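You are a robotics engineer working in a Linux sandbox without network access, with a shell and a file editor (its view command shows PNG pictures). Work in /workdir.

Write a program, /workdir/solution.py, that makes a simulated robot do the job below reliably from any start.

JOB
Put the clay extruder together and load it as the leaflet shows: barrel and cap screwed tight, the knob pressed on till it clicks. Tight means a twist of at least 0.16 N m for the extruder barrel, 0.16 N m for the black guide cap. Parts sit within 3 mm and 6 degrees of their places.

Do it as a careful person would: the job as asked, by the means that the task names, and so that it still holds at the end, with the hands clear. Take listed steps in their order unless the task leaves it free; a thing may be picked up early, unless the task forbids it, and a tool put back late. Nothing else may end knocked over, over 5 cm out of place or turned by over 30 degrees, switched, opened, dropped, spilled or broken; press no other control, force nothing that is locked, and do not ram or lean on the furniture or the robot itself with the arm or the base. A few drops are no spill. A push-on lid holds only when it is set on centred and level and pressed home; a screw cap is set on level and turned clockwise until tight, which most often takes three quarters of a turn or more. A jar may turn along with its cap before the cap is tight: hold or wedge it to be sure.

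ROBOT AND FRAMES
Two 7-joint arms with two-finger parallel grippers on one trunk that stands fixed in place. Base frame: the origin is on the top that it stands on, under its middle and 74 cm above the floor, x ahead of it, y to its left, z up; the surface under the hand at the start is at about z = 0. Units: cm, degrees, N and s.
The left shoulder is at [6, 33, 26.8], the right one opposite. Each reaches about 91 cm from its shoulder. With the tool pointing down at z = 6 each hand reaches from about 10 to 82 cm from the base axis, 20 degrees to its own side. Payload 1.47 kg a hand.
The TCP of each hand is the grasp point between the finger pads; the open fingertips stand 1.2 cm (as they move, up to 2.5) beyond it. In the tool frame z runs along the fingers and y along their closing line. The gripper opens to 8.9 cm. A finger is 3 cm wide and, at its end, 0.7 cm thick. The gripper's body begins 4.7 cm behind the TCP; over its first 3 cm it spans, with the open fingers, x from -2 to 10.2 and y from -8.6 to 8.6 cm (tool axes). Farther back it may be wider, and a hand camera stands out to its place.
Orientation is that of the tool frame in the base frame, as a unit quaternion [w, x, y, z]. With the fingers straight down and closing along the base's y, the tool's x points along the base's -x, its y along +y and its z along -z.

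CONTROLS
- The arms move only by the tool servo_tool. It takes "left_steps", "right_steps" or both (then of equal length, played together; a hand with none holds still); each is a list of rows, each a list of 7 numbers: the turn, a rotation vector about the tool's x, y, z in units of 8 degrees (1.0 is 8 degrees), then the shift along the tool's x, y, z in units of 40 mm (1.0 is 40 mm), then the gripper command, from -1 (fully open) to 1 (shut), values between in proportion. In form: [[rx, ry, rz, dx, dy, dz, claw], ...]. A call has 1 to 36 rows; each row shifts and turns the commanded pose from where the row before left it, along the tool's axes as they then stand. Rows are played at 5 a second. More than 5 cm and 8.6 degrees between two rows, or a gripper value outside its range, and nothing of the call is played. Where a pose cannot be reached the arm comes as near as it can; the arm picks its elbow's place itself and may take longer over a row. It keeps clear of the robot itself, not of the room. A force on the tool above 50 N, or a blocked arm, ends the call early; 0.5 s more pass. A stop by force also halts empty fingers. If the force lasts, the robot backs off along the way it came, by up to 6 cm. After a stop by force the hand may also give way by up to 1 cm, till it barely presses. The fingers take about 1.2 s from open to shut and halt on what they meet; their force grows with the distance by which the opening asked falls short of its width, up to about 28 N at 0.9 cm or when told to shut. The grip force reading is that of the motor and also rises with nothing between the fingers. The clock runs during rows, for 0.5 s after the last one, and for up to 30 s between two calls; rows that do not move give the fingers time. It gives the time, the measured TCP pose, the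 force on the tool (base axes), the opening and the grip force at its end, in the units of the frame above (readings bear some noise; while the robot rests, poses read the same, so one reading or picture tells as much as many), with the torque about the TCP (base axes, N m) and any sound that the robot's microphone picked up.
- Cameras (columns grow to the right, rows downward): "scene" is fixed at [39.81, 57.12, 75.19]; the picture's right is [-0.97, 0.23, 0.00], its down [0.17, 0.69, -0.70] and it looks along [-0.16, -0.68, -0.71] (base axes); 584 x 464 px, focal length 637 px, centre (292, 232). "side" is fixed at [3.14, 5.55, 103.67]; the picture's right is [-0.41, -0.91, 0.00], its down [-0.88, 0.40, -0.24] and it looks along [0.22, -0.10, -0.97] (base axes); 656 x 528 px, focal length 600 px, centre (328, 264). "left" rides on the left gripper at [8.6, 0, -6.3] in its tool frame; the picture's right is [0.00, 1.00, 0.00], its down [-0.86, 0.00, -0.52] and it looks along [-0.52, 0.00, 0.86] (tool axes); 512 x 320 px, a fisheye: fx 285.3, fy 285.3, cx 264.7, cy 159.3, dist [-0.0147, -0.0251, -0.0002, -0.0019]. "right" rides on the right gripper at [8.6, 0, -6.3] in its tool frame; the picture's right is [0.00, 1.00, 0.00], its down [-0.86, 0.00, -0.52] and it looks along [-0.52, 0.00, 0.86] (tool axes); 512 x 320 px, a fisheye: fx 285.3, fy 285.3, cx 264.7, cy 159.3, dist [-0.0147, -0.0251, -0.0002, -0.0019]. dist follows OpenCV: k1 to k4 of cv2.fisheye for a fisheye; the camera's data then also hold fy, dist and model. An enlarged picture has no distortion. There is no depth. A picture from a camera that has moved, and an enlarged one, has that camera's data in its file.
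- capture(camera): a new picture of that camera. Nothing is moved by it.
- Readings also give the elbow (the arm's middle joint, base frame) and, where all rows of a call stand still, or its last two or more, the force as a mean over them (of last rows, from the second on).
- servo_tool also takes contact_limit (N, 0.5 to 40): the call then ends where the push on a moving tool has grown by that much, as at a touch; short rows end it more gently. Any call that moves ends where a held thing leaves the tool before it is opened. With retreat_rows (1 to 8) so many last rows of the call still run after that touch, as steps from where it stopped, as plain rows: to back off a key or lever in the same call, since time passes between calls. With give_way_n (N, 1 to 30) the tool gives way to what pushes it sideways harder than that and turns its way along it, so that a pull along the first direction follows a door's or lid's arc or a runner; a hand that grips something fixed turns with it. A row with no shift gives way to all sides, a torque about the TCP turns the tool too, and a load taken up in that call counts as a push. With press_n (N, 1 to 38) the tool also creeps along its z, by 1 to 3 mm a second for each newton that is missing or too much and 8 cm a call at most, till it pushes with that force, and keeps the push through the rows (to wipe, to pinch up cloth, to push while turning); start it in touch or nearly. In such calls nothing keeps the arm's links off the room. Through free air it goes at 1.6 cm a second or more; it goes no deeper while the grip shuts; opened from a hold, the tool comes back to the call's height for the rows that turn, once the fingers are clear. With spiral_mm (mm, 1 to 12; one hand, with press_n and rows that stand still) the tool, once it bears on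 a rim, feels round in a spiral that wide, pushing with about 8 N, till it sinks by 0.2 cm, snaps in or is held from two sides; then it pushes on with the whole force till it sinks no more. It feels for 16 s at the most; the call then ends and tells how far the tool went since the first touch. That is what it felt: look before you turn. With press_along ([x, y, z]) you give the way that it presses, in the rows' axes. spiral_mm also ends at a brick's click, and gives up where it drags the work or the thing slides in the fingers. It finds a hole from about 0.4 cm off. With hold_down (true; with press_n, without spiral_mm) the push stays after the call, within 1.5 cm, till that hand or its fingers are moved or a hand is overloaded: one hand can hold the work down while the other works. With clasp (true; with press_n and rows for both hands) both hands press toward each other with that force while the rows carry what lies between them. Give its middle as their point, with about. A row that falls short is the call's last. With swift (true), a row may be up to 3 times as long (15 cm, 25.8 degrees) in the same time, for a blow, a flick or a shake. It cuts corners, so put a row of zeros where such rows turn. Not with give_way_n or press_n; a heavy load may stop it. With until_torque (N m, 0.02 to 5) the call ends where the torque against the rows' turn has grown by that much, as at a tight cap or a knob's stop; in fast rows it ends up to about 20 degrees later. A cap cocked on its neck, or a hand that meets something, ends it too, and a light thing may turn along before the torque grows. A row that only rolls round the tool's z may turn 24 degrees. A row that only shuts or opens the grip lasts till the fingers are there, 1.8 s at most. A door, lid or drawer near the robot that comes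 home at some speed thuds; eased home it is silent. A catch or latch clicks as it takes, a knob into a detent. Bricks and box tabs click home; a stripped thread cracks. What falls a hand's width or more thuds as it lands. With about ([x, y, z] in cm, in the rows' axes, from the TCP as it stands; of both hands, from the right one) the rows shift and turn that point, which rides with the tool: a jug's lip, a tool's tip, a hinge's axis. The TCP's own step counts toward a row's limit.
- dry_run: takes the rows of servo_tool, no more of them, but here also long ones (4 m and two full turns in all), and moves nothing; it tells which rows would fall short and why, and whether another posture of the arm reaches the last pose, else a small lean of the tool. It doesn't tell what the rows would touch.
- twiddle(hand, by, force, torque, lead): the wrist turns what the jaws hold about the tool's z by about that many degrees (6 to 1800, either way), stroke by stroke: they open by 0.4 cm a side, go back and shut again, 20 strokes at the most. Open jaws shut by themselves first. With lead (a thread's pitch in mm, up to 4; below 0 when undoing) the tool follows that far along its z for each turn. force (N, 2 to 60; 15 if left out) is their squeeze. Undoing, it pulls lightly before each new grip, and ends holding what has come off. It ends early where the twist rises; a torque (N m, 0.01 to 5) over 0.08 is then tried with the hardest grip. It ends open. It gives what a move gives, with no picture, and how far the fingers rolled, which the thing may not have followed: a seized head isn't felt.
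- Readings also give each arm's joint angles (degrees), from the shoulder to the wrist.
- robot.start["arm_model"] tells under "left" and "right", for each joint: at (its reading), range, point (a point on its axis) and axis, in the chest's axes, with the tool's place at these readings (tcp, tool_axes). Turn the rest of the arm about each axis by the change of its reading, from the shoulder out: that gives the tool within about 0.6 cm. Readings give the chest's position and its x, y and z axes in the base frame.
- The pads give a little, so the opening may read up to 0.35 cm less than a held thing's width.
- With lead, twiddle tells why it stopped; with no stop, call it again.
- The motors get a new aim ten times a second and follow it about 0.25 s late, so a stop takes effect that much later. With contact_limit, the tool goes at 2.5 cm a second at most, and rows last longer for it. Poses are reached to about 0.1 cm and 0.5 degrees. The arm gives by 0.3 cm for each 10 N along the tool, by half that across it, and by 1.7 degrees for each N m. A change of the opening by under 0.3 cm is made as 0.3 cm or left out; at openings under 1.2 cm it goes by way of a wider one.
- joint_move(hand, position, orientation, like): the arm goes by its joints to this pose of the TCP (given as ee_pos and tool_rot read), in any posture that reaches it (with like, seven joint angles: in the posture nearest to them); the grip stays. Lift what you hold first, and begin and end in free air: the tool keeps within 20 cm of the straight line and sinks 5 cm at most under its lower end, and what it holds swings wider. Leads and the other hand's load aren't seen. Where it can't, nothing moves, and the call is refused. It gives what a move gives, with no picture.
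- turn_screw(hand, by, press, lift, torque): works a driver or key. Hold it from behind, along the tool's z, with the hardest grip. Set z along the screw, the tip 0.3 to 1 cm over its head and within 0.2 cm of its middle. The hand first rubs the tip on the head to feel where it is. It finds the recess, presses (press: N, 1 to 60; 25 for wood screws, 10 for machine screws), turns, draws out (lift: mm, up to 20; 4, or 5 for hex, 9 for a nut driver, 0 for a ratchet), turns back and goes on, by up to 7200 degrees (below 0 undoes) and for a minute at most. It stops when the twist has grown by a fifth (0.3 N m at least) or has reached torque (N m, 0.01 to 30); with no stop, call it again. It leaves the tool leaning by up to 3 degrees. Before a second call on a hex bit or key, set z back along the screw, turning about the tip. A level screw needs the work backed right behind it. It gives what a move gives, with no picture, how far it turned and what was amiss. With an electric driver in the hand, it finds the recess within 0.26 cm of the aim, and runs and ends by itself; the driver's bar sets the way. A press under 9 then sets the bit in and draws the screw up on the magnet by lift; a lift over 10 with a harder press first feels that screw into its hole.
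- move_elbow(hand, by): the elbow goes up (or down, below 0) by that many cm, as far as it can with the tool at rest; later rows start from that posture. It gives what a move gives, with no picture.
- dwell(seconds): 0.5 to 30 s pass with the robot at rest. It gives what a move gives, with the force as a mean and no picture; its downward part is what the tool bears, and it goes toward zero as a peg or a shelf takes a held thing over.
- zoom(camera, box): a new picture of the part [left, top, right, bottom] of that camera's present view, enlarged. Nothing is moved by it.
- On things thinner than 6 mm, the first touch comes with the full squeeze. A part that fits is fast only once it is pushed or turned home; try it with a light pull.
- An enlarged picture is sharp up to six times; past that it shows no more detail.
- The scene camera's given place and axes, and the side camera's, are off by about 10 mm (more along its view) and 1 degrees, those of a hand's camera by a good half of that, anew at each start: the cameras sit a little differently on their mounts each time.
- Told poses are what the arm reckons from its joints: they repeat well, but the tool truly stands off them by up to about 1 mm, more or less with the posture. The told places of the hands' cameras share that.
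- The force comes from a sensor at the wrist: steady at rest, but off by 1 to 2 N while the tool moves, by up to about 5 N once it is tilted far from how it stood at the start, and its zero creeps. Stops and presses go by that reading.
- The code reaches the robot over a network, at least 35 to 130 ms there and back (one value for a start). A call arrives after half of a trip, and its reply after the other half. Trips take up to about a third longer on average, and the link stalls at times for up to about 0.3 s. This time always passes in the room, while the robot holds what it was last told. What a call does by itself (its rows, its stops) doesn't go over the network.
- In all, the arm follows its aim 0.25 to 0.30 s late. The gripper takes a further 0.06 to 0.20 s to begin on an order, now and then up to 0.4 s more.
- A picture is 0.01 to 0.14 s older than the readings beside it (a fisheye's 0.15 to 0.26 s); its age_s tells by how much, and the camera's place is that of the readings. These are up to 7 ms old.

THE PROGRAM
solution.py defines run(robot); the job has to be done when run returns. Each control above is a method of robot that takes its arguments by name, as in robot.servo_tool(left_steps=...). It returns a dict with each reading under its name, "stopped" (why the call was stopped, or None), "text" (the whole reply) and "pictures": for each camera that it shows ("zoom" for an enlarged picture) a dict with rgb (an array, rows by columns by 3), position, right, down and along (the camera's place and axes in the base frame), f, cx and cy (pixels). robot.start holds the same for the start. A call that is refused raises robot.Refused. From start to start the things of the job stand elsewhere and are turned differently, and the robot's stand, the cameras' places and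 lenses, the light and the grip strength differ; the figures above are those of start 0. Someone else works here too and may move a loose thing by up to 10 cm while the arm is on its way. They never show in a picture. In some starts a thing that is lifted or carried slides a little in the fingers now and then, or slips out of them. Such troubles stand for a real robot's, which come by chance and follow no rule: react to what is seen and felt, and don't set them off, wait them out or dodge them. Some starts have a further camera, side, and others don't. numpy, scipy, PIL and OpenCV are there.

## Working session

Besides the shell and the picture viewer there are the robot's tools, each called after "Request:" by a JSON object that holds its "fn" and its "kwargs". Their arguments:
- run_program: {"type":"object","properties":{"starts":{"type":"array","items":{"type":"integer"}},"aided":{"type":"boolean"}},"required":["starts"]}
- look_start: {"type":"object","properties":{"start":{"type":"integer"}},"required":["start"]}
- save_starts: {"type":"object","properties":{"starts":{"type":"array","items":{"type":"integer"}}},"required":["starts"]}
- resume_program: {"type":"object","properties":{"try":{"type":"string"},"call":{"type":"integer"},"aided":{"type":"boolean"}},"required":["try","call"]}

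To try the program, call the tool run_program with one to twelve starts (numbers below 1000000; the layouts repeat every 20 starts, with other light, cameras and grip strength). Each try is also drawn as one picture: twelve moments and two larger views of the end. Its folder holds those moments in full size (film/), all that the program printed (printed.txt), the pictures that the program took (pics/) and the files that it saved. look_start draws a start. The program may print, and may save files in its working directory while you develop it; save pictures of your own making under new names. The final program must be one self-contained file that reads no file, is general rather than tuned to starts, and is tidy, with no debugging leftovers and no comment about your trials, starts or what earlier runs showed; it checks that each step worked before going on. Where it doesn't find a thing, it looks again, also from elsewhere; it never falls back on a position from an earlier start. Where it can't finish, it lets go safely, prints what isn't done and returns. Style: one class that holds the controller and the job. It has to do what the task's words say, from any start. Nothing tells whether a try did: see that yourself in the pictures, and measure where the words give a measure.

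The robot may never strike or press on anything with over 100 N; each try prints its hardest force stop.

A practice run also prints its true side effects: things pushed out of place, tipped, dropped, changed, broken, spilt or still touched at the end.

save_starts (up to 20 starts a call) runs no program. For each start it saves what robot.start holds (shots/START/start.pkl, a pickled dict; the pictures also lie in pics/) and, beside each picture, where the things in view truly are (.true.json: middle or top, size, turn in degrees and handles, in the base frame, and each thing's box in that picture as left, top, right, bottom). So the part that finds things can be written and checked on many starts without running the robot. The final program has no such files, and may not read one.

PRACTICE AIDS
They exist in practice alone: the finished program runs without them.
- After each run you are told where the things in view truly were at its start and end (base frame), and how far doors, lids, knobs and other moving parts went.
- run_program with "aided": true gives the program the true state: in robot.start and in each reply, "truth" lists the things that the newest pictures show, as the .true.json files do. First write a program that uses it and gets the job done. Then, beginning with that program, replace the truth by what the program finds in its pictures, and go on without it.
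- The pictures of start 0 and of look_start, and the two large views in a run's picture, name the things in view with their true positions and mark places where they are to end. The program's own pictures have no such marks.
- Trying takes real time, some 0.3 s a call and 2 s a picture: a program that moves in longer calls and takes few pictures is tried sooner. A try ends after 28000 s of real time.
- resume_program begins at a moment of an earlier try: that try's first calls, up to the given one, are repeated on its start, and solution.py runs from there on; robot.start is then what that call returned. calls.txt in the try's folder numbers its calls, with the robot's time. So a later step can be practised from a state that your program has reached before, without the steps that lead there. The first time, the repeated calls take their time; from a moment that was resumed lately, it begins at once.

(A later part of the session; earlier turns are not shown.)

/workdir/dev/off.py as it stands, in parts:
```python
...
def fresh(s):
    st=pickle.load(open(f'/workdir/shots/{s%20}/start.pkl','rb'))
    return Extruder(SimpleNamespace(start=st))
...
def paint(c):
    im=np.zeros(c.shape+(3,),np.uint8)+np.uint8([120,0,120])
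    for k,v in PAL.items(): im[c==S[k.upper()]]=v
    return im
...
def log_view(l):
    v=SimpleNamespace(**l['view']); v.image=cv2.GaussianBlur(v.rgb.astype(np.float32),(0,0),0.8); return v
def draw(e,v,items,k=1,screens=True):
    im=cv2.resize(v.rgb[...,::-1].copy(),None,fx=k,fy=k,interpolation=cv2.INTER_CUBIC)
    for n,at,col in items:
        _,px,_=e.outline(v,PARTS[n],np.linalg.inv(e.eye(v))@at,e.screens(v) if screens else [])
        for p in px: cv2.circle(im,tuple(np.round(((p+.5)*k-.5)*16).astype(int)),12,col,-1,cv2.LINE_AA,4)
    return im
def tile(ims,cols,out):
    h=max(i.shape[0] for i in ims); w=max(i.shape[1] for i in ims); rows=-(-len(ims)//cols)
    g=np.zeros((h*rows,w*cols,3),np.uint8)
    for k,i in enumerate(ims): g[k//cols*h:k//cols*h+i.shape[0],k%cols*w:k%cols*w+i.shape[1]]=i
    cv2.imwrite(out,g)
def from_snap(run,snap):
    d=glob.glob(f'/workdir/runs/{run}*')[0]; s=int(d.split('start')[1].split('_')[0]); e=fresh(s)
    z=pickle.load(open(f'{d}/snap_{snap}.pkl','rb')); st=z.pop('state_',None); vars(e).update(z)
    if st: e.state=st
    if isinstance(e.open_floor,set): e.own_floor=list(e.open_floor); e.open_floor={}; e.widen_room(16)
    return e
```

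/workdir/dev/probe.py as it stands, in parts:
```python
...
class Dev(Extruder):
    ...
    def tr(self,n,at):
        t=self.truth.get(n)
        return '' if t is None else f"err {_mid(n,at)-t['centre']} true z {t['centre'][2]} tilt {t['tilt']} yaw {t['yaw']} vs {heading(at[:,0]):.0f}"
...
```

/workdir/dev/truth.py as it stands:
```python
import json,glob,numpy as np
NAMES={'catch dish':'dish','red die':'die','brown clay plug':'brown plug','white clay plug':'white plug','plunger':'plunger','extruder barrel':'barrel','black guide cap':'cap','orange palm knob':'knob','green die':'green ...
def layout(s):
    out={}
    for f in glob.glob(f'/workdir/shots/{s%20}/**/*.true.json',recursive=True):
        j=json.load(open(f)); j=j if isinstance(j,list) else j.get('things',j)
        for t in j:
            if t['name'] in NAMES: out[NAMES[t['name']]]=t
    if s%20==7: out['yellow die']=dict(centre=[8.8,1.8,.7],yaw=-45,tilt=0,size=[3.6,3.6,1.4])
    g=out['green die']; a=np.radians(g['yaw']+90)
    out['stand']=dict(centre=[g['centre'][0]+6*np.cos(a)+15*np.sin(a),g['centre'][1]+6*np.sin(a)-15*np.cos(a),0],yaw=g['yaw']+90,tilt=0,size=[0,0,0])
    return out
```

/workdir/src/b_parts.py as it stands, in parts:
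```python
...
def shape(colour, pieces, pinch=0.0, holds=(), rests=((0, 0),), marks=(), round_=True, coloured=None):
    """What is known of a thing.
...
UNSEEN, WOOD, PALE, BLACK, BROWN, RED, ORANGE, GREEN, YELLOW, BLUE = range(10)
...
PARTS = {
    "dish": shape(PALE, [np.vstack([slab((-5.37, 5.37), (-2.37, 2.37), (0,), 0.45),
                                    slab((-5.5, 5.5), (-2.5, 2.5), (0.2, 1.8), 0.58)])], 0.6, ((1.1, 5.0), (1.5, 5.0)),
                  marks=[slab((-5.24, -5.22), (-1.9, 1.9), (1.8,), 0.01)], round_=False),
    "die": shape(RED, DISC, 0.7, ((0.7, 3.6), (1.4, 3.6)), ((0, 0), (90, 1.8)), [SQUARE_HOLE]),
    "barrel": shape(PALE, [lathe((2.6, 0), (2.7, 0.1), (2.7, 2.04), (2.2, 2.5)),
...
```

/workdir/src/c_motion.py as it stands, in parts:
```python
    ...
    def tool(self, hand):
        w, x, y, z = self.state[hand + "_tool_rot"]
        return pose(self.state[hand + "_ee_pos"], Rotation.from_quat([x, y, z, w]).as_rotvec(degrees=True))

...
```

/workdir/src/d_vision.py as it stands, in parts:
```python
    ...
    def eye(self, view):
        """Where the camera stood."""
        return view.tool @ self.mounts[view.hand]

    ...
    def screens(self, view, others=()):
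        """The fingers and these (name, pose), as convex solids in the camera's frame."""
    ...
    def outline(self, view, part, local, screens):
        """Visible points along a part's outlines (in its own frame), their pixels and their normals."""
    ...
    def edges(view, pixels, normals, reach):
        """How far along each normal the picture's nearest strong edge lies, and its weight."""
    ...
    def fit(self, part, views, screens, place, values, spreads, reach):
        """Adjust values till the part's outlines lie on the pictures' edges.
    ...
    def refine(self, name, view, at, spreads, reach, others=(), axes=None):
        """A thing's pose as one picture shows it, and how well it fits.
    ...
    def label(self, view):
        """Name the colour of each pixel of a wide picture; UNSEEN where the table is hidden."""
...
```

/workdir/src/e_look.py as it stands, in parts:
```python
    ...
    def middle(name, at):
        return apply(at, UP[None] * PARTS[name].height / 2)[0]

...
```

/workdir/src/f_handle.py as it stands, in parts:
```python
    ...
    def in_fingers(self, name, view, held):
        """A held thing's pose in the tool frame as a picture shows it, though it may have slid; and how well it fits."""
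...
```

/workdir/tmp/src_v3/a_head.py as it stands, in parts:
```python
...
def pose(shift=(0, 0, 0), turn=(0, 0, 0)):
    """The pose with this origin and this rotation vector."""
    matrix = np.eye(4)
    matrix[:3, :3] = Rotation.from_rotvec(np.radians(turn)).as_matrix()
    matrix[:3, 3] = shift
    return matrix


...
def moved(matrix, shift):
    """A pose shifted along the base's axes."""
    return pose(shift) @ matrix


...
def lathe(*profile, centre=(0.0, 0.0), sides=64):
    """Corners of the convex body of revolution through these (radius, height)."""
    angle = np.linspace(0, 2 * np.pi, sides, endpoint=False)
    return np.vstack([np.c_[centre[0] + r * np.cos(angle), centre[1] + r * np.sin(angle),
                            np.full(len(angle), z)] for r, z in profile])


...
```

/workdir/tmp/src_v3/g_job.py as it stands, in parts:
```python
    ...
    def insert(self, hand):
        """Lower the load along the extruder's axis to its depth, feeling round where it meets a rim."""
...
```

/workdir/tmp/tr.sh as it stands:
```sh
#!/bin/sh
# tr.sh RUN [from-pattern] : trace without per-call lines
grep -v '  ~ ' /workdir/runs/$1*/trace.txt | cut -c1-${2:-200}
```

Request:
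{"fn": "run_program", "kwargs": {"starts": [90,91,92,93,94,95,96,97,98,99], "aided": true}}

```text
start 90: the program ran to its end; ended at 889 s after 364 calls; force stops 0; side effects: none; picture: runs/055_start90/film.png
truly, at the start (base frame, cm): catch dish middle [41.3, 14.2, 0.9], turned 154.0 degrees; red die middle [43.4, -1.2, 0.7], turned -28.0 degrees; brown clay plug middle [41.0, -12.8, 1.2], turned -79.0 degrees; white clay plug middle [25.3, -22.9, 1.2], turned 80.0 degrees; plunger middle [39.2, -20.8, 3.4], turned 155.0 degrees; extruder barrel middle [33.0, 33.2, 2.5], turned -27.0 degrees; black guide cap middle [11.7, -4.2, 0.8], turned -112.0 degrees; orange palm knob middle [17.6, -29.3, 1.1], turned -75.0 degrees; clay extruder leaflet middle [60.4, 5.1, 13.3], turned -83.0 degrees; stoneware crock middle [67.0, -53.0, 5.0], turned -90.0 degrees; green die middle [26.5, 11.0, 0.7], turned -90.0 degrees; yellow die middle [27.5, 25.0, 0.7], turned -90.0 degrees
truly, at the end (base frame, cm): catch dish middle [30.5, -4.0, 1.7], turned 90.0 degrees; red die middle [32.5, -4.0, 7.0], turned -94.0 degrees; brown clay plug middle [32.5, -3.9, 8.9], turned -150.0 degrees; plunger middle [32.5, -4.0, 15.9], turned 154.0 degrees; extruder barrel middle [32.5, -4.0, 10.0], turned -32.0 degrees; black guide cap middle [32.5, -4.0, 14.0], turned 144.0 degrees; orange palm knob middle [32.5, -4.0, 19.6], turned -45.0 degrees
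Once more: what the fingers took does not look like the barrel.
Once more: the left hand was stopped in row 6 (left hand): the held thing left the tool; the commanded pose is now the measured one.
The extruder is put together and loaded.

start 91: the program ran to its end; ended at 791 s after 334 calls; force stops 0; side effects: none; picture: runs/055_start91/film.png
truly, at the start (base frame, cm): catch dish middle [41.2, 38.4, 0.9], turned 35.0 degrees; red die middle [11.4, 25.3, 0.7], turned 122.0 degrees; brown clay plug middle [49.9, 1.7, 1.2], turned 106.0 degrees; white clay plug middle [41.0, -14.5, 1.2], turned -91.0 degrees; plunger middle [23.0, -3.2, 3.4], turned 16.0 degrees; extruder barrel middle [43.4, 18.6, 2.5], turned 3.0 degrees; black guide cap middle [23.2, -11.6, 0.8], turned 30.0 degrees; orange palm knob middle [31.5, -29.8, 1.1], turned -78.0 degrees; clay extruder leaflet middle [63.3, 0.8, 13.3], turned -90.0 degrees; green die middle [26.5, 21.0, 0.7], turned -90.0 degrees; yellow die middle [27.5, 35.0, 0.7], turned -90.0 degrees
truly, at the end (base frame, cm): catch dish middle [30.6, 6.0, 1.7], turned -90.0 degrees; red die middle [32.5, 6.0, 7.0], turned 90.0 degrees; brown clay plug middle [32.5, 6.1, 8.9], turned 112.0 degrees; white clay plug middle [32.5, 5.9, 11.3], turned -92.0 degrees; plunger middle [32.5, 6.0, 15.9], turned 16.0 degrees; extruder barrel middle [32.5, 6.0, 10.0], turned -86.0 degrees; black guide cap middle [32.5, 6.0, 14.0], turned 34.0 degrees; orange palm knob middle [32.5, 6.0, 19.6], turned -78.0 degrees
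Once more: the die is not under the hand.
The extruder is put together and loaded.

start 92: the program ran to its end; ended at 727 s after 303 calls; force stops 0; side effects: none; picture: runs/055_start92/film.png
truly, at the start (base frame, cm): catch dish middle [41.0, 28.6, 0.9], turned -66.0 degrees; red die middle [13.5, 11.4, 0.7], turned -39.0 degrees; brown clay plug middle [22.2, -26.5, 1.2], turned 94.0 degrees; white clay plug middle [10.3, -0.5, 1.2], turned 132.0 degrees; plunger middle [31.1, 15.1, 3.4], turned 84.0 degrees; extruder barrel middle [40.2, 2.2, 2.5], turned 95.0 degrees; black guide cap middle [25.5, -19.2, 0.8], turned -135.0 degrees; orange palm knob middle [27.2, -35.0, 1.1], turned -36.0 degrees; clay extruder leaflet middle [58.4, -3.1, 13.3], turned -99.0 degrees; green die middle [21.5, 11.0, 0.7], turned -90.0 degrees; yellow die middle [22.5, 25.0, 0.7], turned -90.0 degrees
truly, at the end (base frame, cm): catch dish middle [25.6, -4.1, 1.7], turned -90.0 degrees; red die middle [27.5, -4.0, 7.0], turned -90.0 degrees; brown clay plug middle [27.5, -4.0, 8.9], turned 33.0 degrees; white clay plug middle [27.4, -4.0, 11.3], turned 175.0 degrees; plunger middle [27.5, -4.0, 15.9], turned 83.0 degrees; extruder barrel middle [27.5, -4.0, 10.0], turned -86.0 degrees; black guide cap middle [27.5, -4.0, 14.0], turned -132.0 degrees; orange palm knob middle [27.5, -4.0, 19.6], turned -36.0 degrees
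The extruder is put together and loaded.

start 93: the program ran to its end; ended at 900 s after 395 calls; force stops 0; side effects: none; picture: runs/055_start93/film.png
truly, at the start (base frame, cm): catch dish middle [27.7, 40.8, 0.9], turned 129.0 degrees; red die middle [29.0, -1.9, 0.7], turned 86.0 degrees; brown clay plug middle [14.4, -12.4, 1.2], turned 81.0 degrees; white clay plug middle [13.0, -21.2, 1.2], turned -140.0 degrees; plunger middle [6.8, 10.6, 3.4], turned 171.0 degrees; extruder barrel middle [31.4, 17.2, 2.5], turned 102.0 degrees; black guide cap middle [27.1, -13.2, 0.8], turned -40.0 degrees; orange palm knob middle [18.4, -28.9, 1.1], turned -67.0 degrees; clay extruder leaflet middle [51.2, 2.7, 13.3], turned -90.0 degrees; yellow die middle [17.5, 35.0, 0.7], turned -90.0 degrees
truly, at the end (base frame, cm): catch dish middle [20.6, 6.1, 1.7], turned -90.0 degrees; red die middle [22.5, 6.0, 7.0], turned 0.0 degrees; brown clay plug middle [22.4, 6.0, 8.9], turned 81.0 degrees; white clay plug middle [22.5, 6.0, 11.3], turned -122.0 degrees; plunger middle [22.5, 6.0, 15.9], turned 155.0 degrees; extruder barrel middle [22.5, 6.0, 10.0], turned -55.0 degrees; black guide cap middle [22.5, 6.0, 14.0], turned -37.0 degrees; orange palm knob middle [22.5, 6.0, 19.6], turned 48.0 degrees
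Once more: the left hand was stopped in row 9 (left hand): the held thing left the tool; the commanded pose is now the measured one.
Once more: the left hand was stopped in row 9 (left hand): the held thing left the tool; the commanded pose is now the measured one.
The extruder is put together and loaded.

start 94: the program ran to its end; ended at 713 s after 311 calls; force stops 0; side effects: none; picture: runs/055_start94/film.png
truly, at the start (base frame, cm): catch dish middle [36.9, 30.7, 0.9], turned -100.0 degrees; red die middle [17.3, -3.1, 0.7], turned -68.0 degrees; brown clay plug middle [23.2, 12.5, 1.2], turned -89.0 degrees; white clay plug middle [40.9, -42.0, 1.2], turned 179.0 degrees; plunger middle [17.1, -10.9, 3.4], turned 79.0 degrees; extruder barrel middle [20.2, -19.5, 2.5], turned -60.0 degrees; black guide cap middle [30.9, -33.9, 0.8], turned 114.0 degrees; orange palm knob middle [44.4, -33.9, 1.1], turned 55.0 degrees; clay extruder leaflet middle [54.5, -6.5, 13.3], turned -102.0 degrees; green die middle [26.5, 6.0, 0.7], turned -90.0 degrees; yellow die middle [27.5, 20.0, 0.7], turned -90.0 degrees
truly, at the end (base frame, cm): catch dish middle [30.6, -9.0, 1.7], turned -90.0 degrees; red die middle [32.6, -9.0, 7.0], turned -90.0 degrees; brown clay plug middle [32.5, -9.0, 8.9], turned -87.0 degrees; white clay plug middle [32.5, -9.1, 11.3], turned -116.0 degrees; plunger middle [32.5, -9.0, 15.9], turned 79.0 degrees; extruder barrel middle [32.5, -9.0, 10.0], turned 154.0 degrees; black guide cap middle [32.5, -9.0, 14.0], turned 115.0 degrees; orange palm knob middle [32.5, -9.0, 19.6], turned 115.0 degrees
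The extruder is put together and loaded.

start 95: the program ran to its end; ended at 827 s after 348 calls; force stops 0; side effects: none; picture: runs/055_start95/film.png
truly, at the start (base frame, cm): catch dish middle [47.6, 44.5, 0.9], turned -65.0 degrees; red die middle [43.5, 22.1, 0.7], turned 168.0 degrees; brown clay plug middle [38.4, -8.2, 1.2], turned 73.0 degrees; white clay plug middle [47.2, -11.0, 1.2], turned -122.0 degrees; plunger middle [38.0, -1.8, 3.4], turned 174.0 degrees; extruder barrel middle [15.9, 22.6, 2.5], turned 42.0 degrees; black guide cap middle [22.4, -0.7, 0.8], turned -114.0 degrees; orange palm knob middle [14.6, -3.8, 1.1], turned -121.0 degrees; green die middle [26.5, 26.0, 0.7], turned -90.0 degrees; yellow die middle [27.5, 40.0, 0.7], turned -90.0 degrees; clay extruder leaflet middle [63.0, 11.8, 13.3], turned -94.0 degrees
truly, at the end (base frame, cm): catch dish middle [30.5, 11.1, 1.7], turned 90.0 degrees; red die middle [32.6, 11.1, 7.0], turned -180.0 degrees; brown clay plug middle [32.5, 11.0, 8.9], turned 47.0 degrees; white clay plug middle [32.5, 11.0, 11.3], turned -119.0 degrees; plunger middle [32.5, 11.1, 15.9], turned 174.0 degrees; extruder barrel middle [32.5, 11.0, 10.0], turned 80.0 degrees; black guide cap middle [32.5, 11.0, 14.0], turned -108.0 degrees; orange palm knob middle [32.5, 11.1, 19.6], turned -151.0 degrees
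Once more: the right hand falls short.
Once more: the right hand falls short.
The extruder is put together and loaded.

start 96: the program ran to its end; ended at 803 s after 333 calls; force stops 0; side effects: none; picture: runs/055_start96/film.png
truly, at the start (base frame, cm): catch dish middle [46.4, 40.5, 0.9], turned 164.0 degrees; red die middle [10.3, 24.4, 0.7], turned -19.0 degrees; brown clay plug middle [39.9, 20.9, 1.2], turned 81.0 degrees; white clay plug middle [30.1, -11.0, 1.2], turned -76.0 degrees; plunger middle [44.4, -24.9, 3.4], turned 102.0 degrees; extruder barrel middle [34.5, 32.2, 2.5], turned -94.0 degrees; black guide cap middle [20.9, -32.0, 0.8], turned -10.0 degrees; orange palm knob middle [21.5, -12.6, 1.1], turned -131.0 degrees; clay extruder leaflet middle [58.4, 3.4, 13.3], turned -96.0 degrees; green die middle [26.5, 21.0, 0.7], turned -90.0 degrees; yellow die middle [27.5, 35.0, 0.7], turned -90.0 degrees; stoneware crock middle [67.0, -43.0, 5.0], turned -90.0 degrees
truly, at the end (base frame, cm): catch dish middle [30.5, 6.0, 1.7], turned -90.0 degrees; red die middle [32.6, 6.0, 7.0], turned 0.0 degrees; brown clay plug middle [32.5, 6.0, 8.9], turned 59.0 degrees; white clay plug middle [32.4, 6.0, 11.3], turned -75.0 degrees; plunger middle [32.5, 6.0, 15.9], turned 101.0 degrees; extruder barrel middle [32.5, 6.0, 10.0], turned -58.0 degrees; black guide cap middle [32.5, 6.0, 14.0], turned 135.0 degrees; orange palm knob middle [32.5, 6.0, 19.6], turned -130.0 degrees
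Once more: the die has slipped out.
The extruder is put together and loaded.

start 97: the program ran to its end; ended at 929 s after 409 calls; force stops 0; side effects: none; picture: runs/055_start97/film.png
truly, at the start (base frame, cm): catch dish middle [38.4, 32.4, 0.9], turned -19.0 degrees; red die middle [35.7, 17.2, 0.7], turned -47.0 degrees; brown clay plug middle [38.0, -23.1, 1.2], turned 36.0 degrees; white clay plug middle [30.8, -22.2, 1.2], turned 51.0 degrees; plunger middle [41.0, 4.0, 3.4], turned 95.0 degrees; extruder barrel middle [18.9, -6.5, 2.5], turned 141.0 degrees; black guide cap middle [19.6, -32.8, 0.8], turned 119.0 degrees; orange palm knob middle [45.7, -32.6, 1.1], turned -2.0 degrees; green die middle [26.5, 6.0, 0.7], turned -90.0 degrees; clay extruder leaflet middle [61.1, -19.1, 13.3], turned -88.0 degrees; yellow die middle [27.5, 20.0, 0.7], turned -90.0 degrees
truly, at the end (base frame, cm): catch dish middle [30.6, -9.0, 1.7], turned -90.0 degrees; red die middle [32.5, -9.0, 7.0], turned -90.0 degrees; brown clay plug middle [32.5, -8.9, 8.9], turned 48.0 degrees; white clay plug middle [32.5, -9.1, 11.3], turned 51.0 degrees; plunger middle [32.5, -9.0, 15.9], turned 96.0 degrees; extruder barrel middle [32.5, -9.0, 10.0], turned -106.0 degrees; black guide cap middle [32.5, -9.0, 14.0], turned 90.0 degrees; orange palm knob middle [32.5, -9.0, 19.6], turned 27.0 degrees
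Once more: the right arm finds no way there.
Once more: the right arm finds no way there.
Once more: the right hand was stopped in row 5 (right hand): the held thing left the tool; the commanded pose is now the measured one.
Once more: the left hand was stopped in row 5 (left hand): the held thing left the tool; the commanded pose is now the measured one.
The extruder is put together and loaded.

start 98: the program ran to its end; ended at 767 s after 321 calls; force stops 0; side effects: none; picture: runs/055_start98/film.png
truly, at the start (base frame, cm): catch dish middle [28.2, 29.2, 0.9], turned 171.0 degrees; red die middle [10.1, 0.8, 0.7], turned 24.0 degrees; brown clay plug middle [36.2, -7.2, 1.2], turned -170.0 degrees; white clay plug middle [35.2, 4.5, 1.2], turned 119.0 degrees; plunger middle [14.8, -23.6, 3.4], turned -48.0 degrees; extruder barrel middle [26.9, -6.1, 2.5], turned 5.0 degrees; black guide cap middle [15.3, -11.0, 0.8], turned 174.0 degrees; orange palm knob middle [31.3, -15.1, 1.1], turned 141.0 degrees; clay extruder leaflet middle [51.7, -2.0, 13.3], turned -95.0 degrees; stoneware crock middle [57.0, -43.0, 5.0], turned -90.0 degrees; green die middle [16.5, 21.0, 0.7], turned -90.0 degrees; yellow die middle [17.5, 35.0, 0.7], turned -90.0 degrees
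truly, at the end (base frame, cm): catch dish middle [20.6, 6.1, 1.7], turned 90.0 degrees; red die middle [22.5, 6.0, 7.0], turned 0.0 degrees; brown clay plug middle [22.5, 5.9, 8.9], turned -171.0 degrees; white clay plug middle [22.5, 6.1, 11.3], turned 161.0 degrees; plunger middle [22.5, 6.0, 15.9], turned 41.0 degrees; extruder barrel middle [22.5, 6.0, 10.0], turned -55.0 degrees; black guide cap middle [22.5, 6.0, 14.0], turned -179.0 degrees; orange palm knob middle [22.5, 6.0, 19.6], turned 141.0 degrees
The extruder is put together and loaded.

start 99: the program ran to its end; ended at 783 s after 330 calls; force stops 0; side effects: none; picture: runs/055_start99/film.png
truly, at the start (base frame, cm): catch dish middle [40.9, 13.7, 0.9], turned -103.0 degrees; red die middle [29.8, -15.9, 0.7], turned 87.0 degrees; brown clay plug middle [44.3, -21.4, 1.2], turned -106.0 degrees; white clay plug middle [35.7, -27.7, 1.2], turned 67.0 degrees; plunger middle [11.9, -12.5, 3.4], turned -86.0 degrees; extruder barrel middle [9.9, -2.8, 2.5], turned -105.0 degrees; black guide cap middle [44.0, 0.5, 0.8], turned -9.0 degrees; orange palm knob middle [24.2, -39.6, 1.1], turned 172.0 degrees; clay extruder leaflet middle [60.2, -10.5, 13.3], turned -94.0 degrees; green die middle [26.5, 11.0, 0.7], turned -90.0 degrees; yellow die middle [27.5, 25.0, 0.7], turned -90.0 degrees
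truly, at the end (base frame, cm): catch dish middle [30.6, -4.0, 1.7], turned -90.0 degrees; brown clay plug middle [32.5, -4.0, 8.9], turned -115.0 degrees; plunger middle [32.5, -3.9, 15.9], turned -86.0 degrees; extruder barrel middle [32.5, -4.0, 10.0], turned -10.0 degrees; black guide cap middle [32.5, -4.0, 14.0], turned 14.0 degrees; orange palm knob middle [32.5, -3.9, 19.6], turned 112.0 degrees
Once more: the brown plug is not under the hand.
The extruder is put together and loaded.
```

```bash
cd /workdir && sh tmp/tr.sh 055_start90 190 | grep -A22 "SNAPSHOT die$"; echo; sh tmp/tr.sh 055_start95 150 | grep -B3 -A1 TROUBLE; echo; sh tmp/tr.sh 055_start97 170 | grep -B4 -A2 "no way"|head -20
```

```text
[108 193s] SNAPSHOT die
[111 201s] hover die right cost 1.1 yaw 0 lean (0, 0, 0) hold 0 score 0.82 err [0.02 0.02 0.  ] true z 0.7 tilt 0 yaw -28.0 vs -1
[113 206s] inspect die q 0.90 err [0.07 0.04 0.03] true z 0.7 tilt 0 yaw -28.0 vs 63
[118 214s] feel die q 0.75 0.75 open 3.56 d [ 0.07  0.   -0.07] [0.  0.  0.5] mid [0.07 0.   2.41] err [-0.06  0.08  0.11] true z 11.7 tilt 0 yaw -28.0 vs 62
[118 214s] SNAPSHOT die_held
[121 218s] feel die q 0.75 0.75 open 3.56 d [ 0. -0.  0.] [0.  0.  0.1] mid [ 0.07 -0.    2.42] err [0.01 0.02 0.08] true z 12.5 tilt 0 yaw -90.0 vs 0
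[124 226s] sink left [0.   0.03 0.36] foot [-0.01  0.02  6.4 ] F [-0.2, -0.3, 0.5] [0.02, 0.0, 0.0]
[127 230s] inspect die q 0.90 err [-0.01  0.03  0.08] true z 7.0 tilt 0 yaw -94.0 vs -4
[127 230s] check die [-0.    0.02  6.38] [ 0.3  0.3 -3.9]
[127 230s] SNAPSHOT barrel
[136 248s] hover barrel left cost 6.2 yaw -207 lean (-35, 0, 0) hold 0 score 0.73 err [-1.16  0.51  0.  ] true z 2.5 tilt 95 yaw -27.0 vs 154
[138 251s] inspect barrel q 0.28 err [-0.42  0.19 -0.  ] true z 2.5 tilt 95 yaw -27.0 vs 153
[143 260s] feel barrel q 0.20 0.20 open 4.4 d [ 0.46  0.02 -0.22] [0.  2.4 0. ] mid [-0.64  0.02  1.52] err [ 0.07 -0.07 -0.13] true z 13.6 tilt 95 yaw -26.0 vs 157
[144 267s] sink left [-0.01 -0.01  0.11] foot [-3.7  39.18  3.  ] F [0.1, -0.6, -1.4] [0.06, -0.03, -0.05]
[146 272s] TROUBLE what the fingers took does not look like the barrel
[162 298s] pinned barrel [33.14 33.48  2.5 ] views 3 q 0.65 tilt 96 err [-0.09  0.06  0.17] true z 2.5 tilt 95 yaw 23.0 vs 165
[162 298s] SNAPSHOT barrel2
[166 332s] hover barrel left cost 4.5 yaw -207 lean (-35, 0, 0) hold 0 score 0.73 err [-1.16  0.55  0.  ] true z 2.5 tilt 95 yaw 23.0 vs 153
[168 336s] inspect barrel q 0.27 err [-0.42  0.15 -0.  ] true z 2.5 tilt 95 yaw 23.0 vs 153
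[173 345s] feel barrel q 0.27 0.27 open 4.36 d [ 0.48  0.04 -0.18] [0.  3.1 0.1] mid [-0.63  0.04  1.55] err [ 0.05 -0.09 -0.11] true z 13.6 tilt 95 yaw 25.0 vs 155
[176 356s] feel barrel q 0.33 0.33 open 4.36 d [-0.  0.  0.] [-0.   0.1 -0. ] mid [-0.63  0.05  1.56] err [0.06 0.1  0.1 ] true z 15.0 tilt 3 yaw -96.0 vs 90
[179 366s] sink left [-0.02 -0.06  0.47] foot [ 4.38 21.98  0.17] F [0.3, -0.8, 0.2] [0.17, 0.0, 0.06]
[184 374s] hover barrel left cost 1.5 yaw -60 lean (0, 0, 0) hold 0 score 0.79 err [-0.01  0.07  0.  ] true z 4.0 tilt 0 yaw -97.0 vs 90

[134 226s] SNAPSHOT barrel
[142 243s] hover barrel right cost 6.5 yaw 37 lean (35, 0, 0) hold 0 score 0.86 err [-0.06  0.01  0.  ] true z 2.5 tilt 95 yaw 42.0 vs -139
[144 246s] inspect barrel q 0.58 err [-0.05  0.04 -0.  ] true z 2.5 tilt 95 yaw 42.0 vs -139
[148 252s] TROUBLE the right hand falls short
[154 266s] SNAPSHOT barrel2
[158 278s] hover barrel right cost 10.0 yaw -139 lean (-35, 0, 0) hold 0 score 0.88 err [-0.17 -0.11 -0.  ] true z 2.5 tilt 95 yaw 42.0 vs -138
[160 282s] inspect barrel q 0.33 err [-0.29 -0.2   0.  ] true z 2.5 tilt 95 yaw 42.0 vs -139
[164 288s] TROUBLE the right hand falls short
[192 332s] pinned barrel [15.78 23.23  2.5 ] views 3 q 0.64 tilt 94 err [-0.   -0.04  0.13] true z 2.5 tilt 95 yaw 42.0 vs -115

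[84 133s] hover dish right cost 2.3 yaw -108 lean (0, 0, 0) hold 0 score 0.89 err [-0.13 -0.17  0.  ] true z 0.9 tilt 0 yaw -19.0 vs 71
[86 138s] inspect dish q 0.82 err [-0.09 -0.15 -0.  ] true z 0.9 tilt 0 yaw -19.0 vs 71
[91 145s] feel dish q 0.68 0.68 open 5.02 d [0.26 0.02 0.12] [-0.  -2.4  0.1] mid [3.85 0.02 2.13] err [0.01 0.15 0.17] true z 11.6 tilt 4 yaw -19.0 vs 71
[91 145s] SNAPSHOT dish_held
[91 145s] TROUBLE the right arm finds no way there
[92 148s] SNAPSHOT dish2
[92 148s] SNAPSHOT dish2_held
[92 148s] TROUBLE the right arm finds no way there
[96 155s] feel dish q 0.83 0.83 open 5.02 d [-0.    0.    0.13] [ 0.  -1.3  0. ] mid [3.84 0.02 2.26] err [0.   0.09 0.02] true z 11.8 tilt 1 yaw 0.0 vs 90
[99 165s] sink left [0.04 0.07 0.4 ] foot [ 4.48 42.01  0.09] F [-0.1, 0.2, 0.9] [-0.04, -0.05, 0.02]
```

```bash
cd /workdir && grep -E '^\[(12[2-6]) ' runs/055_start90/trace.txt | cut -c1-200; echo;  grep -E '^\[(14[3-9]|16[1-4]) ' runs/055_start95/trace.txt | cut -c1-330; grep -h "check die" runs/05[45]*/trace.txt | awk '{print $NF}' | tr '\n' ' '; sh tmp/tr.sh 055_start95 150 | grep -A8 "pinned barrel"
```

```text
[122 221s]   ~ servo r 6 [ 0.01 -0.04 10.37] yaw -62.2 [-0.12 -0.2 ] F [0.0, -0.1, -0.4] [0.02, 0.0, 0.0] o 3.56 28.0  miss [-0.03  0.02 -0.04]
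[123 225s]   ~ servo r 17 [ 0.01 -0.05  9.51] yaw -62.2 [-0.22 -0.14] F [-0.1, -0.5, 0.4] [0.04, 0.02, -0.01] o 3.56 27.6 {'stopped': "stopped in row 15 (right hand): the force on the tool changed by 
[124 226s]   ~ servo r 6 [ 0.04 -0.03  9.51] yaw -62.2 [-0.12 -0.2 ] F [-0.2, -0.3, 0.5] [0.02, 0.0, 0.0] o 3.56 27.8 {'stopped': "stopped in row 4 (right hand): the force on the tool changed by as mu
[124 226s] sink left [0.   0.03 0.36] foot [-0.01  0.02  6.4 ] F [-0.2, -0.3, 0.5] [0.02, 0.0, 0.0]
[125 228s]   ~ servo r 3 [ 0.04 -0.04  9.51] yaw -62.2 [-0.22 -0.14] F [0.0, -0.3, -0.2] [0.05, 0.01, 0.0] o 5.45 0.1 
[126 230s]   ~ servo r 5 [ 0.01 -0.13 14.57] yaw -62.2 [ 0. -0.] F [0.1, 0.1, -0.1] [0.0, 0.02, 0.0] o 5.45 0.0  miss [-0.02 -0.07  0.06]

[143 246s]   ~ servo r 3 [-15.23  12.84   9.39] yaw 40.8 [-25.01 -21.44] F [-0.8, 0.4, -1.0] [-0.11, -0.03, 0.06] o 6.2 0.0  miss [0.04 0.   0.04]
[144 246s] inspect barrel q 0.58 err [-0.05  0.04 -0.  ] true z 2.5 tilt 95 yaw 42.0 vs -139
[145 247s]   ~ servo r 2 [-15.24  12.83   8.89] yaw 40.8 [-25.01 -21.44] F [-0.7, 0.5, -0.9] [-0.11, -0.03, 0.07] o 6.2 0.2  miss [ 0.01 -0.04  0.04]
[146 251s]   ~ servo r 15 [-15.17  12.87   4.42] yaw 40.8 [-25.01 -21.44] F [-0.5, 0.4, -0.9] [-0.11, 0.0, 0.05] o 6.2 0.0 {'right hand out of reach, approached as far as the arm can': "row 13 (row 13: the arm would meet the robot's body; short by 0.4 cm and 0.0 degrees)"} miss [0.08 0.   1.08]
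[147 252s]   ~ servo r 4 [-15.18  12.87   4.42] yaw 40.8 [-25.01 -21.44] F [-0.4, 0.5, -1.0] [-0.11, 0.01, 0.05] o 6.2 0.1 {'right hand out of reach, approached as far as the arm can': "row 1 (row 1: the arm would meet the robot's body; short by 0.4 cm and 0.0 degrees)"} miss [0.07 0.   1.08]
[148 252s]   ~ servo r 4 [-15.18  12.87   4.42] yaw 40.8 [-25.01 -21.44] F [-0.6, 0.4, -0.9] [-0.09, -0.02, 0.05] o 6.2 0.1 {'right hand out of reach, approached as far as the arm can': "row 1 (row 1: the arm would meet the robot's body; short by 0.4 cm and 0.0 degrees)"} miss [0.07 0.   1.08]
[148 252s] TROUBLE the right hand falls short
[161 283s]   ~ servo r 2 [-15.5  12.6   8.8] yaw -139.2 [-25.01 -21.44] F [-0.9, 0.3, -0.7] [-0.09, -0.08, 0.07] o 6.2 0.0  miss [-0.02 -0.01 -0.05]
[162 286s]   ~ servo r 15 [-15.45  12.63   4.56] yaw -139.2 [-25.01 -21.44] F [-0.9, 0.3, -0.9] [-0.09, -0.06, 0.07] o 6.2 0.1 {'right hand out of reach, approached as far as the arm can': "row 12 (row 12: the arm would meet the robot's body; short by 0.4 cm and 0.0 degrees)"} miss [0.03 0.02 1.22]
[163 287s]   ~ servo r 5 [-15.45  12.63   4.57] yaw -139.2 [-25.01 -21.44] F [-0.8, 0.2, -0.9] [-0.08, -0.04, 0.06] o 6.2 0.0 {'right hand out of reach, approached as far as the arm can': "row 1 (row 1: the arm would meet the robot's body; short by 0.3 cm and 0.0 degrees)"} miss [0.03 0.02 1.23]
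[164 288s]   ~ servo r 5 [-15.45  12.63   4.57] yaw -139.2 [-25.01 -21.44] F [-0.9, 0.3, -0.7] [-0.07, -0.06, 0.06] o 6.2 0.1 {'right hand out of reach, approached as far as the arm can': "row 1 (row 1: the arm would meet the robot's body; short by 0.3 cm and 0.0 degrees)"} miss [0.03 0.02 1.23]
[164 288s] TROUBLE the right hand falls short
-0.3] 87.4] 0.1] 0.1] 0.4] -0.1] ] 1.9] -0.2] ] -3.9] 88.6] ] ] -0.1] -0.1] -0.2] 2.1] ] 0.1] [192 332s] pinned barrel [15.78 23.23  2.5 ] views 3 q 0.64 tilt 94 err [-0.   -0.04  0.13] true z 2.5 tilt 95 yaw 42.0 vs -115
[192 332s] SNAPSHOT barrel3
[198 370s] hover barrel left cost 9.1 yaw 41 lean (45, 0, 0) hold 0 score 0.77 err [-0.07 -0.04  0.  ] true z 2.5 tilt 95 yaw 42.0 vs -139
[200 373s] inspect barrel q 0.44 err [-0.08  0.03  0.  ] true z 2.5 tilt 95 yaw 42.0 vs -139
[205 383s] feel barrel q 0.46 0.46 open 4.4 d [0.04 0.   0.07] [ 0.  -1.2 -0. ] mid [0.92 0.   1.98] err [-0.13 -0.06  0.02] true z 13.5 tilt 95 yaw 4
[214 404s] feel barrel q 0.53 0.53 open 4.4 d [0.01 0.   0.  ] [ 0. -0. -0.] mid [0.92 0.01 1.99] err [-0.02  0.03 -0.12] true z 15.2 tilt 1 yaw 29.0 
[217 414s] sink left [ 0.03 -0.04  0.22] foot [ 7.46 18.92 -0.08] F [-1.1, -0.1, 1.4] [0.03, -0.15, 0.04]
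[222 423s] hover barrel left cost 1.7 yaw -45 lean (0, 0, 0) hold 0 score 0.81 err [0.04 0.2  0.  ] true z 4.0 tilt 0 yaw 29.0 vs -150
[224 427s] inspect barrel q 0.46 err [0.1  0.14 0.  ] true z 4.0 tilt 0 yaw 29.0 vs -150
```

```bash
cd /workdir && cat > tmp/p11.py <<'E'
import sys; sys.path.insert(0,'dev')
from off import *
L=pickle.load(open('runs/055_start90/log.pkl','rb')); e=from_snap('055_start90','barrel'); ims=[]
for l in [l for l in L if l.get('name')=='barrel' and l['tag'] in('inspect','feel')][:2]:
    v=log_view(l); im=draw(e,v,[('barrel',l['at'],(0,0,255))]); ims.append(cv2.resize(im,(480,480)))
l=[l for l in L if l['tag']=='update' and l['view']['n']==136][0]; v=log_view(l); e.label(v)
ims.append(cv2.resize(np.vstack([v.rgb[40:200,100:420,::-1],paint(v.colours)[40:200,100:420]]),(480,480)))
tile(ims,3,'tmp/a.png')
E
python3 tmp/p11.py
```

```text
(no output)
```

View /workdir/tmp/a.png

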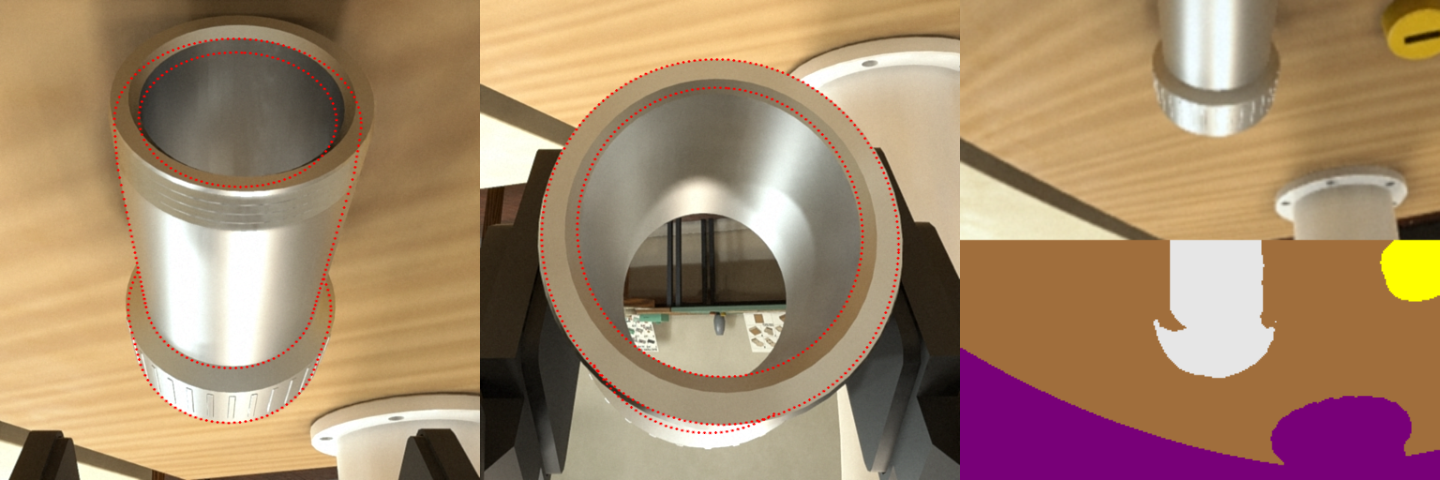

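```bash
cd /workdir && for d in runs/05[45]*; do grep -B1 "check die" $d/trace.txt | head -1 | sed 's/.*inspect die//;s/err.*tilt//' | tr '\n' ';'; done; echo; cat > tmp/p12.py <<'E'
import sys; sys.path.insert(0,'dev')
from off import *
B=PARTS['barrel']; base=B.marks[1]
V={'1.7':[lathe((1.7,8.0)),base],'1.81':[lathe((1.81,8.0)),base],'both':[lathe((1.7,7.9)),lathe((1.81,8.0)),base]}
R={k:[] for k in V}
for d in sorted(glob.glob('runs/05[45]*/log.pkl'))[int(sys.argv[1])::2]:
    e=fresh(int(d.split('start')[1].split('/')[0])); 
    for l in pickle.load(open(d,'rb')):
        if l.get('name')!='barrel' or l['tag'] not in('inspect','feel'): continue
        e.mounts,e.stand=l['mounts'],l['stand']; v=log_view(l); tr=l['truth']['barrel']
        for k,m in V.items():
            B.marks=m
            if l['tag']=='feel':
                q,h=e.in_fingers('barrel',v,l['prior']); at=v.tool@h; kind=0
            else:
                others=[(o,t) for o,t in {'stand':l['stand'],**l['things'],**l['fitted']}.items() if o!='barrel']
                lying=abs(l['at'][2,2])<.5; kind=1 if lying else 2 if l['at'][2,3]<3 else 3
                sp,re=((0.5,0.5,0.02,0,0,5),0.5) if kind<3 else (0.2*np.array([1,1,1,10,10,25]),0.3)
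                at,q=max((e.refine('barrel',v,moved(l['at'],l['at'][:3,2]*[1,1,0]*s),sp,re,others) for s in ((0,-.4,.4,-.8,.8) if lying else (0,))),key=lambda f:f[1])
            R[k].append((kind,q,np.linalg.norm(e.middle('barrel',at)-tr['centre'])))
pickle.dump(R,open(f'tmp/r{sys.argv[1]}.pkl','wb'))
E
export OMP_NUM_THREADS=1; python3 tmp/p12.py 0 & python3 tmp/p12.py 1; wait; python3 - <<'E'
import pickle,numpy as np
np.set_printoptions(precision=2,suppress=True)
A,B=(pickle.load(open(f'/workdir/tmp/r{i}.pkl','rb')) for i in (0,1))
for k in A:
    r=np.array(A[k]+B[k])
    for kind in range(4):
        x=r[r[:,0]==kind]; print(k,['feel','lying','standing','seated'][kind],len(x),'q',np.percentile(x[:,1],[0,10,50]),'err',np.percentile(x[:,2],[50,90,100]))
E
```

```text
 q 0.72  0 yaw 90.0 vs -0; q 0.82  0 yaw 90.0 vs 88; q 0.88  0 yaw 0.0 vs 0; q 0.85  0 yaw 90.0 vs -0; q 0.84  0 yaw -90.0 vs 1; q 0.85  0 yaw 90.0 vs 0; q 0.88  0 yaw 0.0 vs 87; q 0.84  0 yaw -45.0 vs 47; q 0.76  0 yaw -180.0 vs -0; q 0.84  0 yaw -90.0 vs 3; q 0.90  0 yaw -94.0 vs -4; q 0.88  0 yaw 90.0 vs 89; q 0.81  0 yaw -90.0 vs -0; q 0.84  0 yaw 0.0 vs 0; q 0.77  0 yaw -90.0 vs -0; q 0.81  0 yaw -180.0 vs -0; q 0.84  0 yaw 0.0 vs -0; q 0.85  0 yaw -90.0 vs 2; q 0.86  0 yaw 0.0 vs -0; q 0.85  0 yaw 90.0 vs 0;
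1.7 feel 105 q [0.2  0.35 0.53] err [0.13 0.22 0.57]
1.7 lying 35 q [0.29 0.34 0.44] err [0.1  0.26 0.49]
1.7 standing 22 q [0.33 0.41 0.48] err [0.09 0.14 0.17]
1.7 seated 20 q [0.43 0.46 0.5 ] err [0.11 0.22 0.27]
1.81 feel 105 q [0.26 0.38 0.49] err [0.15 0.27 0.47]
1.81 lying 35 q [0.3  0.34 0.44] err [0.09 0.32 0.49]
1.81 standing 22 q [0.38 0.42 0.46] err [0.08 0.15 0.17]
1.81 seated 20 q [0.48 0.53 0.63] err [0.21 0.24 0.29]
both feel 105 q [0.26 0.38 0.49] err [0.15 0.27 0.47]
both lying 35 q [0.3  0.34 0.44] err [0.09 0.32 0.49]
both standing 22 q [0.38 0.42 0.46] err [0.08 0.15 0.17]
both seated 20 q [0.48 0.53 0.63] err [0.21 0.24 0.29]
```

```bash
cd /workdir && sed -i "s/^V=.*/V={'1.78':[lathe((1.78,8.0)),base],'two':[lathe((1.7,8.0)),lathe((1.8,8.0)),base],'1.8 nobase':[lathe((1.8,8.0))]}/" tmp/p12.py && export OMP_NUM_THREADS=1; python3 tmp/p12.py 0 & python3 tmp/p12.py 1; wait; cat > tmp/p12s.py <<'E'
import pickle,numpy as np
np.set_printoptions(precision=2,suppress=True)
A,B=(pickle.load(open(f'/workdir/tmp/r{i}.pkl','rb')) for i in (0,1))
for k in A:
    r=np.array(A[k]+B[k])
    for kind in range(4):
        x=r[r[:,0]==kind]; print(k,['feel','lying','standing','seated'][kind],len(x),'q',np.percentile(x[:,1],[0,10,50]),'err',np.percentile(x[:,2],[50,90,100]))
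E
python3 tmp/p12s.py; cat > tmp/p13.py <<'E'
import sys; sys.path.insert(0,'dev')
from off import *
ims=[]
for s in (81,83,86,92,94,98):
    d=glob.glob(f'runs/05[45]_start{s}')[0]; e=fresh(s); L=[l for l in pickle.load(open(d+'/log.pkl','rb')) if l.get('name')=='barrel' and l['tag'] in('inspect','feel')]
    l={81:L[0],83:L[1],86:L[-2],92:L[-1],94:L[0],98:L[-4]}[s]; e.mounts=l['mounts']; v=log_view(l)
    _,px,nm=e.outline(v,PARTS['barrel'],np.linalg.inv(e.eye(v))@l['at'],e.screens(v)); off,w=e.edges(v,px,nm,3.0)
    im=v.rgb[...,::-1].copy()
    for p,o,k in zip(px,off,w): cv2.circle(im,tuple(np.round(p*16).astype(int)),14,(0,200,0) if k>0 and abs(o)<1.5 else (0,0,255),-1,cv2.LINE_AA,4)
    ims.append(cv2.resize(im,(440,440),interpolation=cv2.INTER_AREA))
tile(ims,3,'tmp/a.png')
E
python3 tmp/p13.py
```

```text
1.78 feel 105 q [0.22 0.36 0.46] err [0.15 0.27 0.57]
1.78 lying 35 q [0.32 0.37 0.44] err [0.1  0.31 0.49]
1.78 standing 22 q [0.38 0.41 0.47] err [0.08 0.15 0.17]
1.78 seated 20 q [0.34 0.44 0.52] err [0.16 0.28 0.31]
two feel 105 q [0.21 0.31 0.45] err [0.13 0.24 0.57]
two lying 35 q [0.31 0.33 0.44] err [0.1  0.28 0.49]
two standing 22 q [0.36 0.38 0.44] err [0.08 0.14 0.17]
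two seated 20 q [0.39 0.43 0.48] err [0.15 0.24 0.29]
1.8 nobase feel 105 q [0.26 0.38 0.48] err [0.15 0.28 0.54]
1.8 nobase lying 35 q [0.34 0.36 0.44] err [0.09 0.32 0.49]
1.8 nobase standing 22 q [0.38 0.43 0.48] err [0.08 0.15 0.17]
1.8 nobase seated 20 q [0.49 0.51 0.56] err [0.22 0.25 0.29]
```

View /workdir/tmp/a.png

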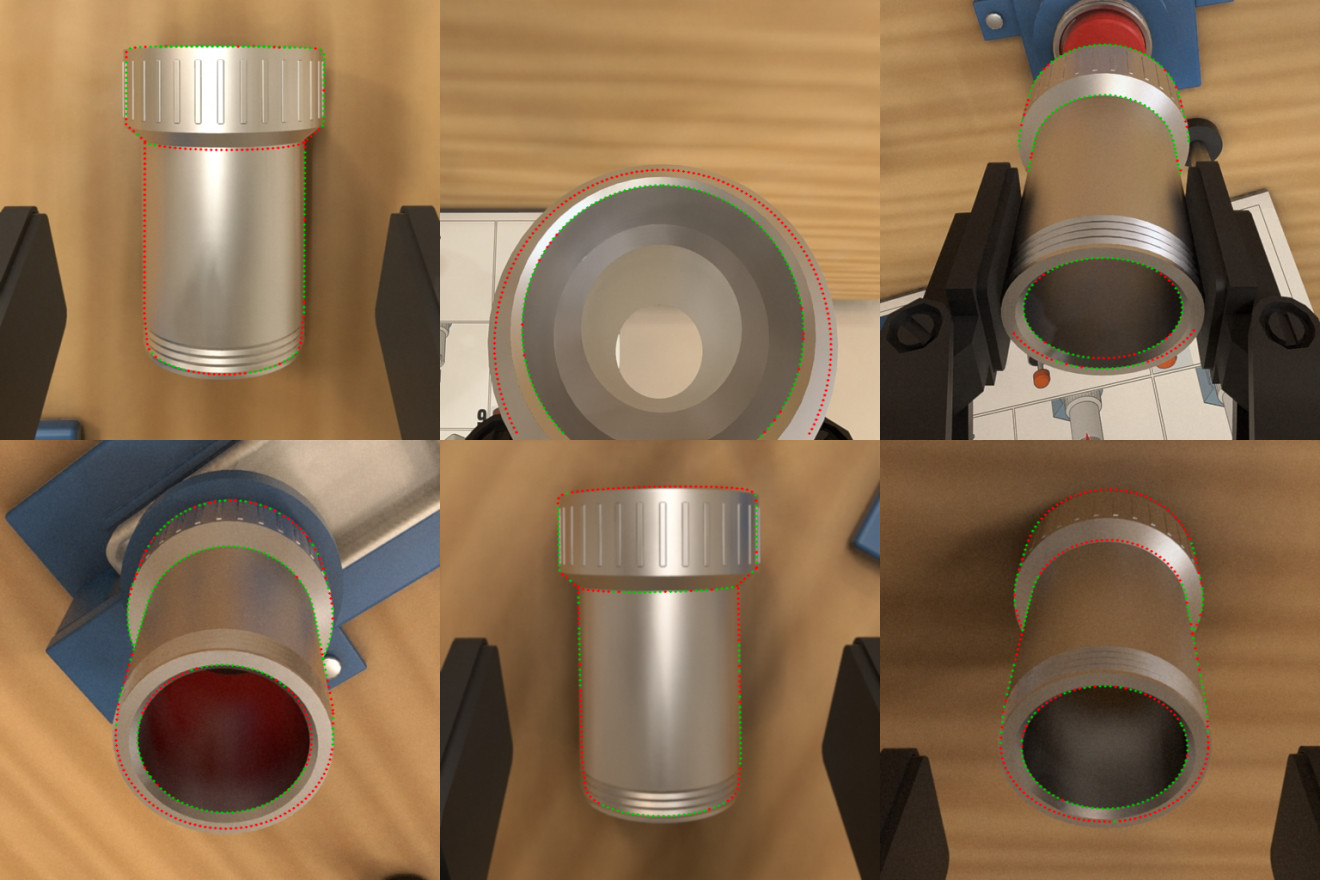

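```bash
cd /workdir && cat > tmp/p14.py <<'E'
import os; os.environ['OMP_NUM_THREADS']='1'
import sys; sys.path.insert(0,'dev')
from off import *
D=[]
for d in sorted(glob.glob('runs/05[45]*/log.pkl')):
    e=fresh(int(d.split('start')[1].split('/')[0]))
    L=[l for l in pickle.load(open(d,'rb')) if l.get('name')=='barrel' and l['tag'] in('inspect','feel')]
    for l in L[:2]+L[-4:][::1][:4:1][::1]:
        e.mounts=l['mounts']; v=log_view(l)
        others=[(o,t) for o,t in {'stand':l['stand'],**l['things'],**l['fitted']}.items() if o!='barrel' and np.linalg.norm((t-l['at'])[:2,3])<12]
        D.append((e,l,v,e.screens(v,others)))
D=D[::2]+D[1::6]; print(len(D))
def score(p):
    rb,zb,rf,zf,zc,rt,zt,rr,m1,m2,H=p
    B=shape(PALE,[lathe((rb,0),(rf,zb),(rf,zf),(rt,zc)),lathe((rt,zc),(rt,zt),(rr,H))],marks=[lathe((m1,H)),lathe((m2,0))])
    Q=[]
    for e,l,v,sc in D:
        c=pose(e.middle('barrel',l['at'])); own=np.linalg.inv(c)@l['at']; cam=np.linalg.inv(e.eye(v))@c
        Q.append(e.fit(B,[v],[sc],lambda x,_:cam@pose(x[:3],x[3:])@own,np.zeros(6),[.1,.1,.1,.5,.5,.5],.15)[1])
    return np.mean(Q),np.min(Q)
p=np.array([2.6,.1,2.7,2.04,2.5,2.2,7.2,2.12,1.7,2.24,8.0]); best=score(p); print(best); t=time.time()
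for steps in ((.06,-.06),(.03,-.03)):
  for i in (7,0,8,2,5,9,3,4,6):
    for s in steps:
        s=s*(10 if i==6 else 1); moved_=False
        while time.time()-t<520:
            q=p.copy(); q[i]+=s
            if q[7]>q[5] or q[0]>q[2] or q[6]>7.95: break
            r=score(q)
            if r[0]<=best[0]: break
            p,best,moved_=q,r,True
        if moved_: break
  print(p,best,time.time()-t,flush=True)
E
timeout 575 python3 tmp/p14.py
```

```text
80
(np.float64(0.5080700895413607), np.float64(0.24550898203592814))
[2.6  0.1  2.7  2.16 2.5  2.2  7.2  2.18 1.7  2.24 8.  ] (np.float64(0.5413091008499158), np.float64(0.23809523809523808)) 42.42059516906738
[2.6  0.1  2.7  2.16 2.53 2.2  7.5  2.18 1.7  2.24 8.  ] (np.float64(0.548635455734435), np.float64(0.26785714285714285)) 82.07359600067139
```

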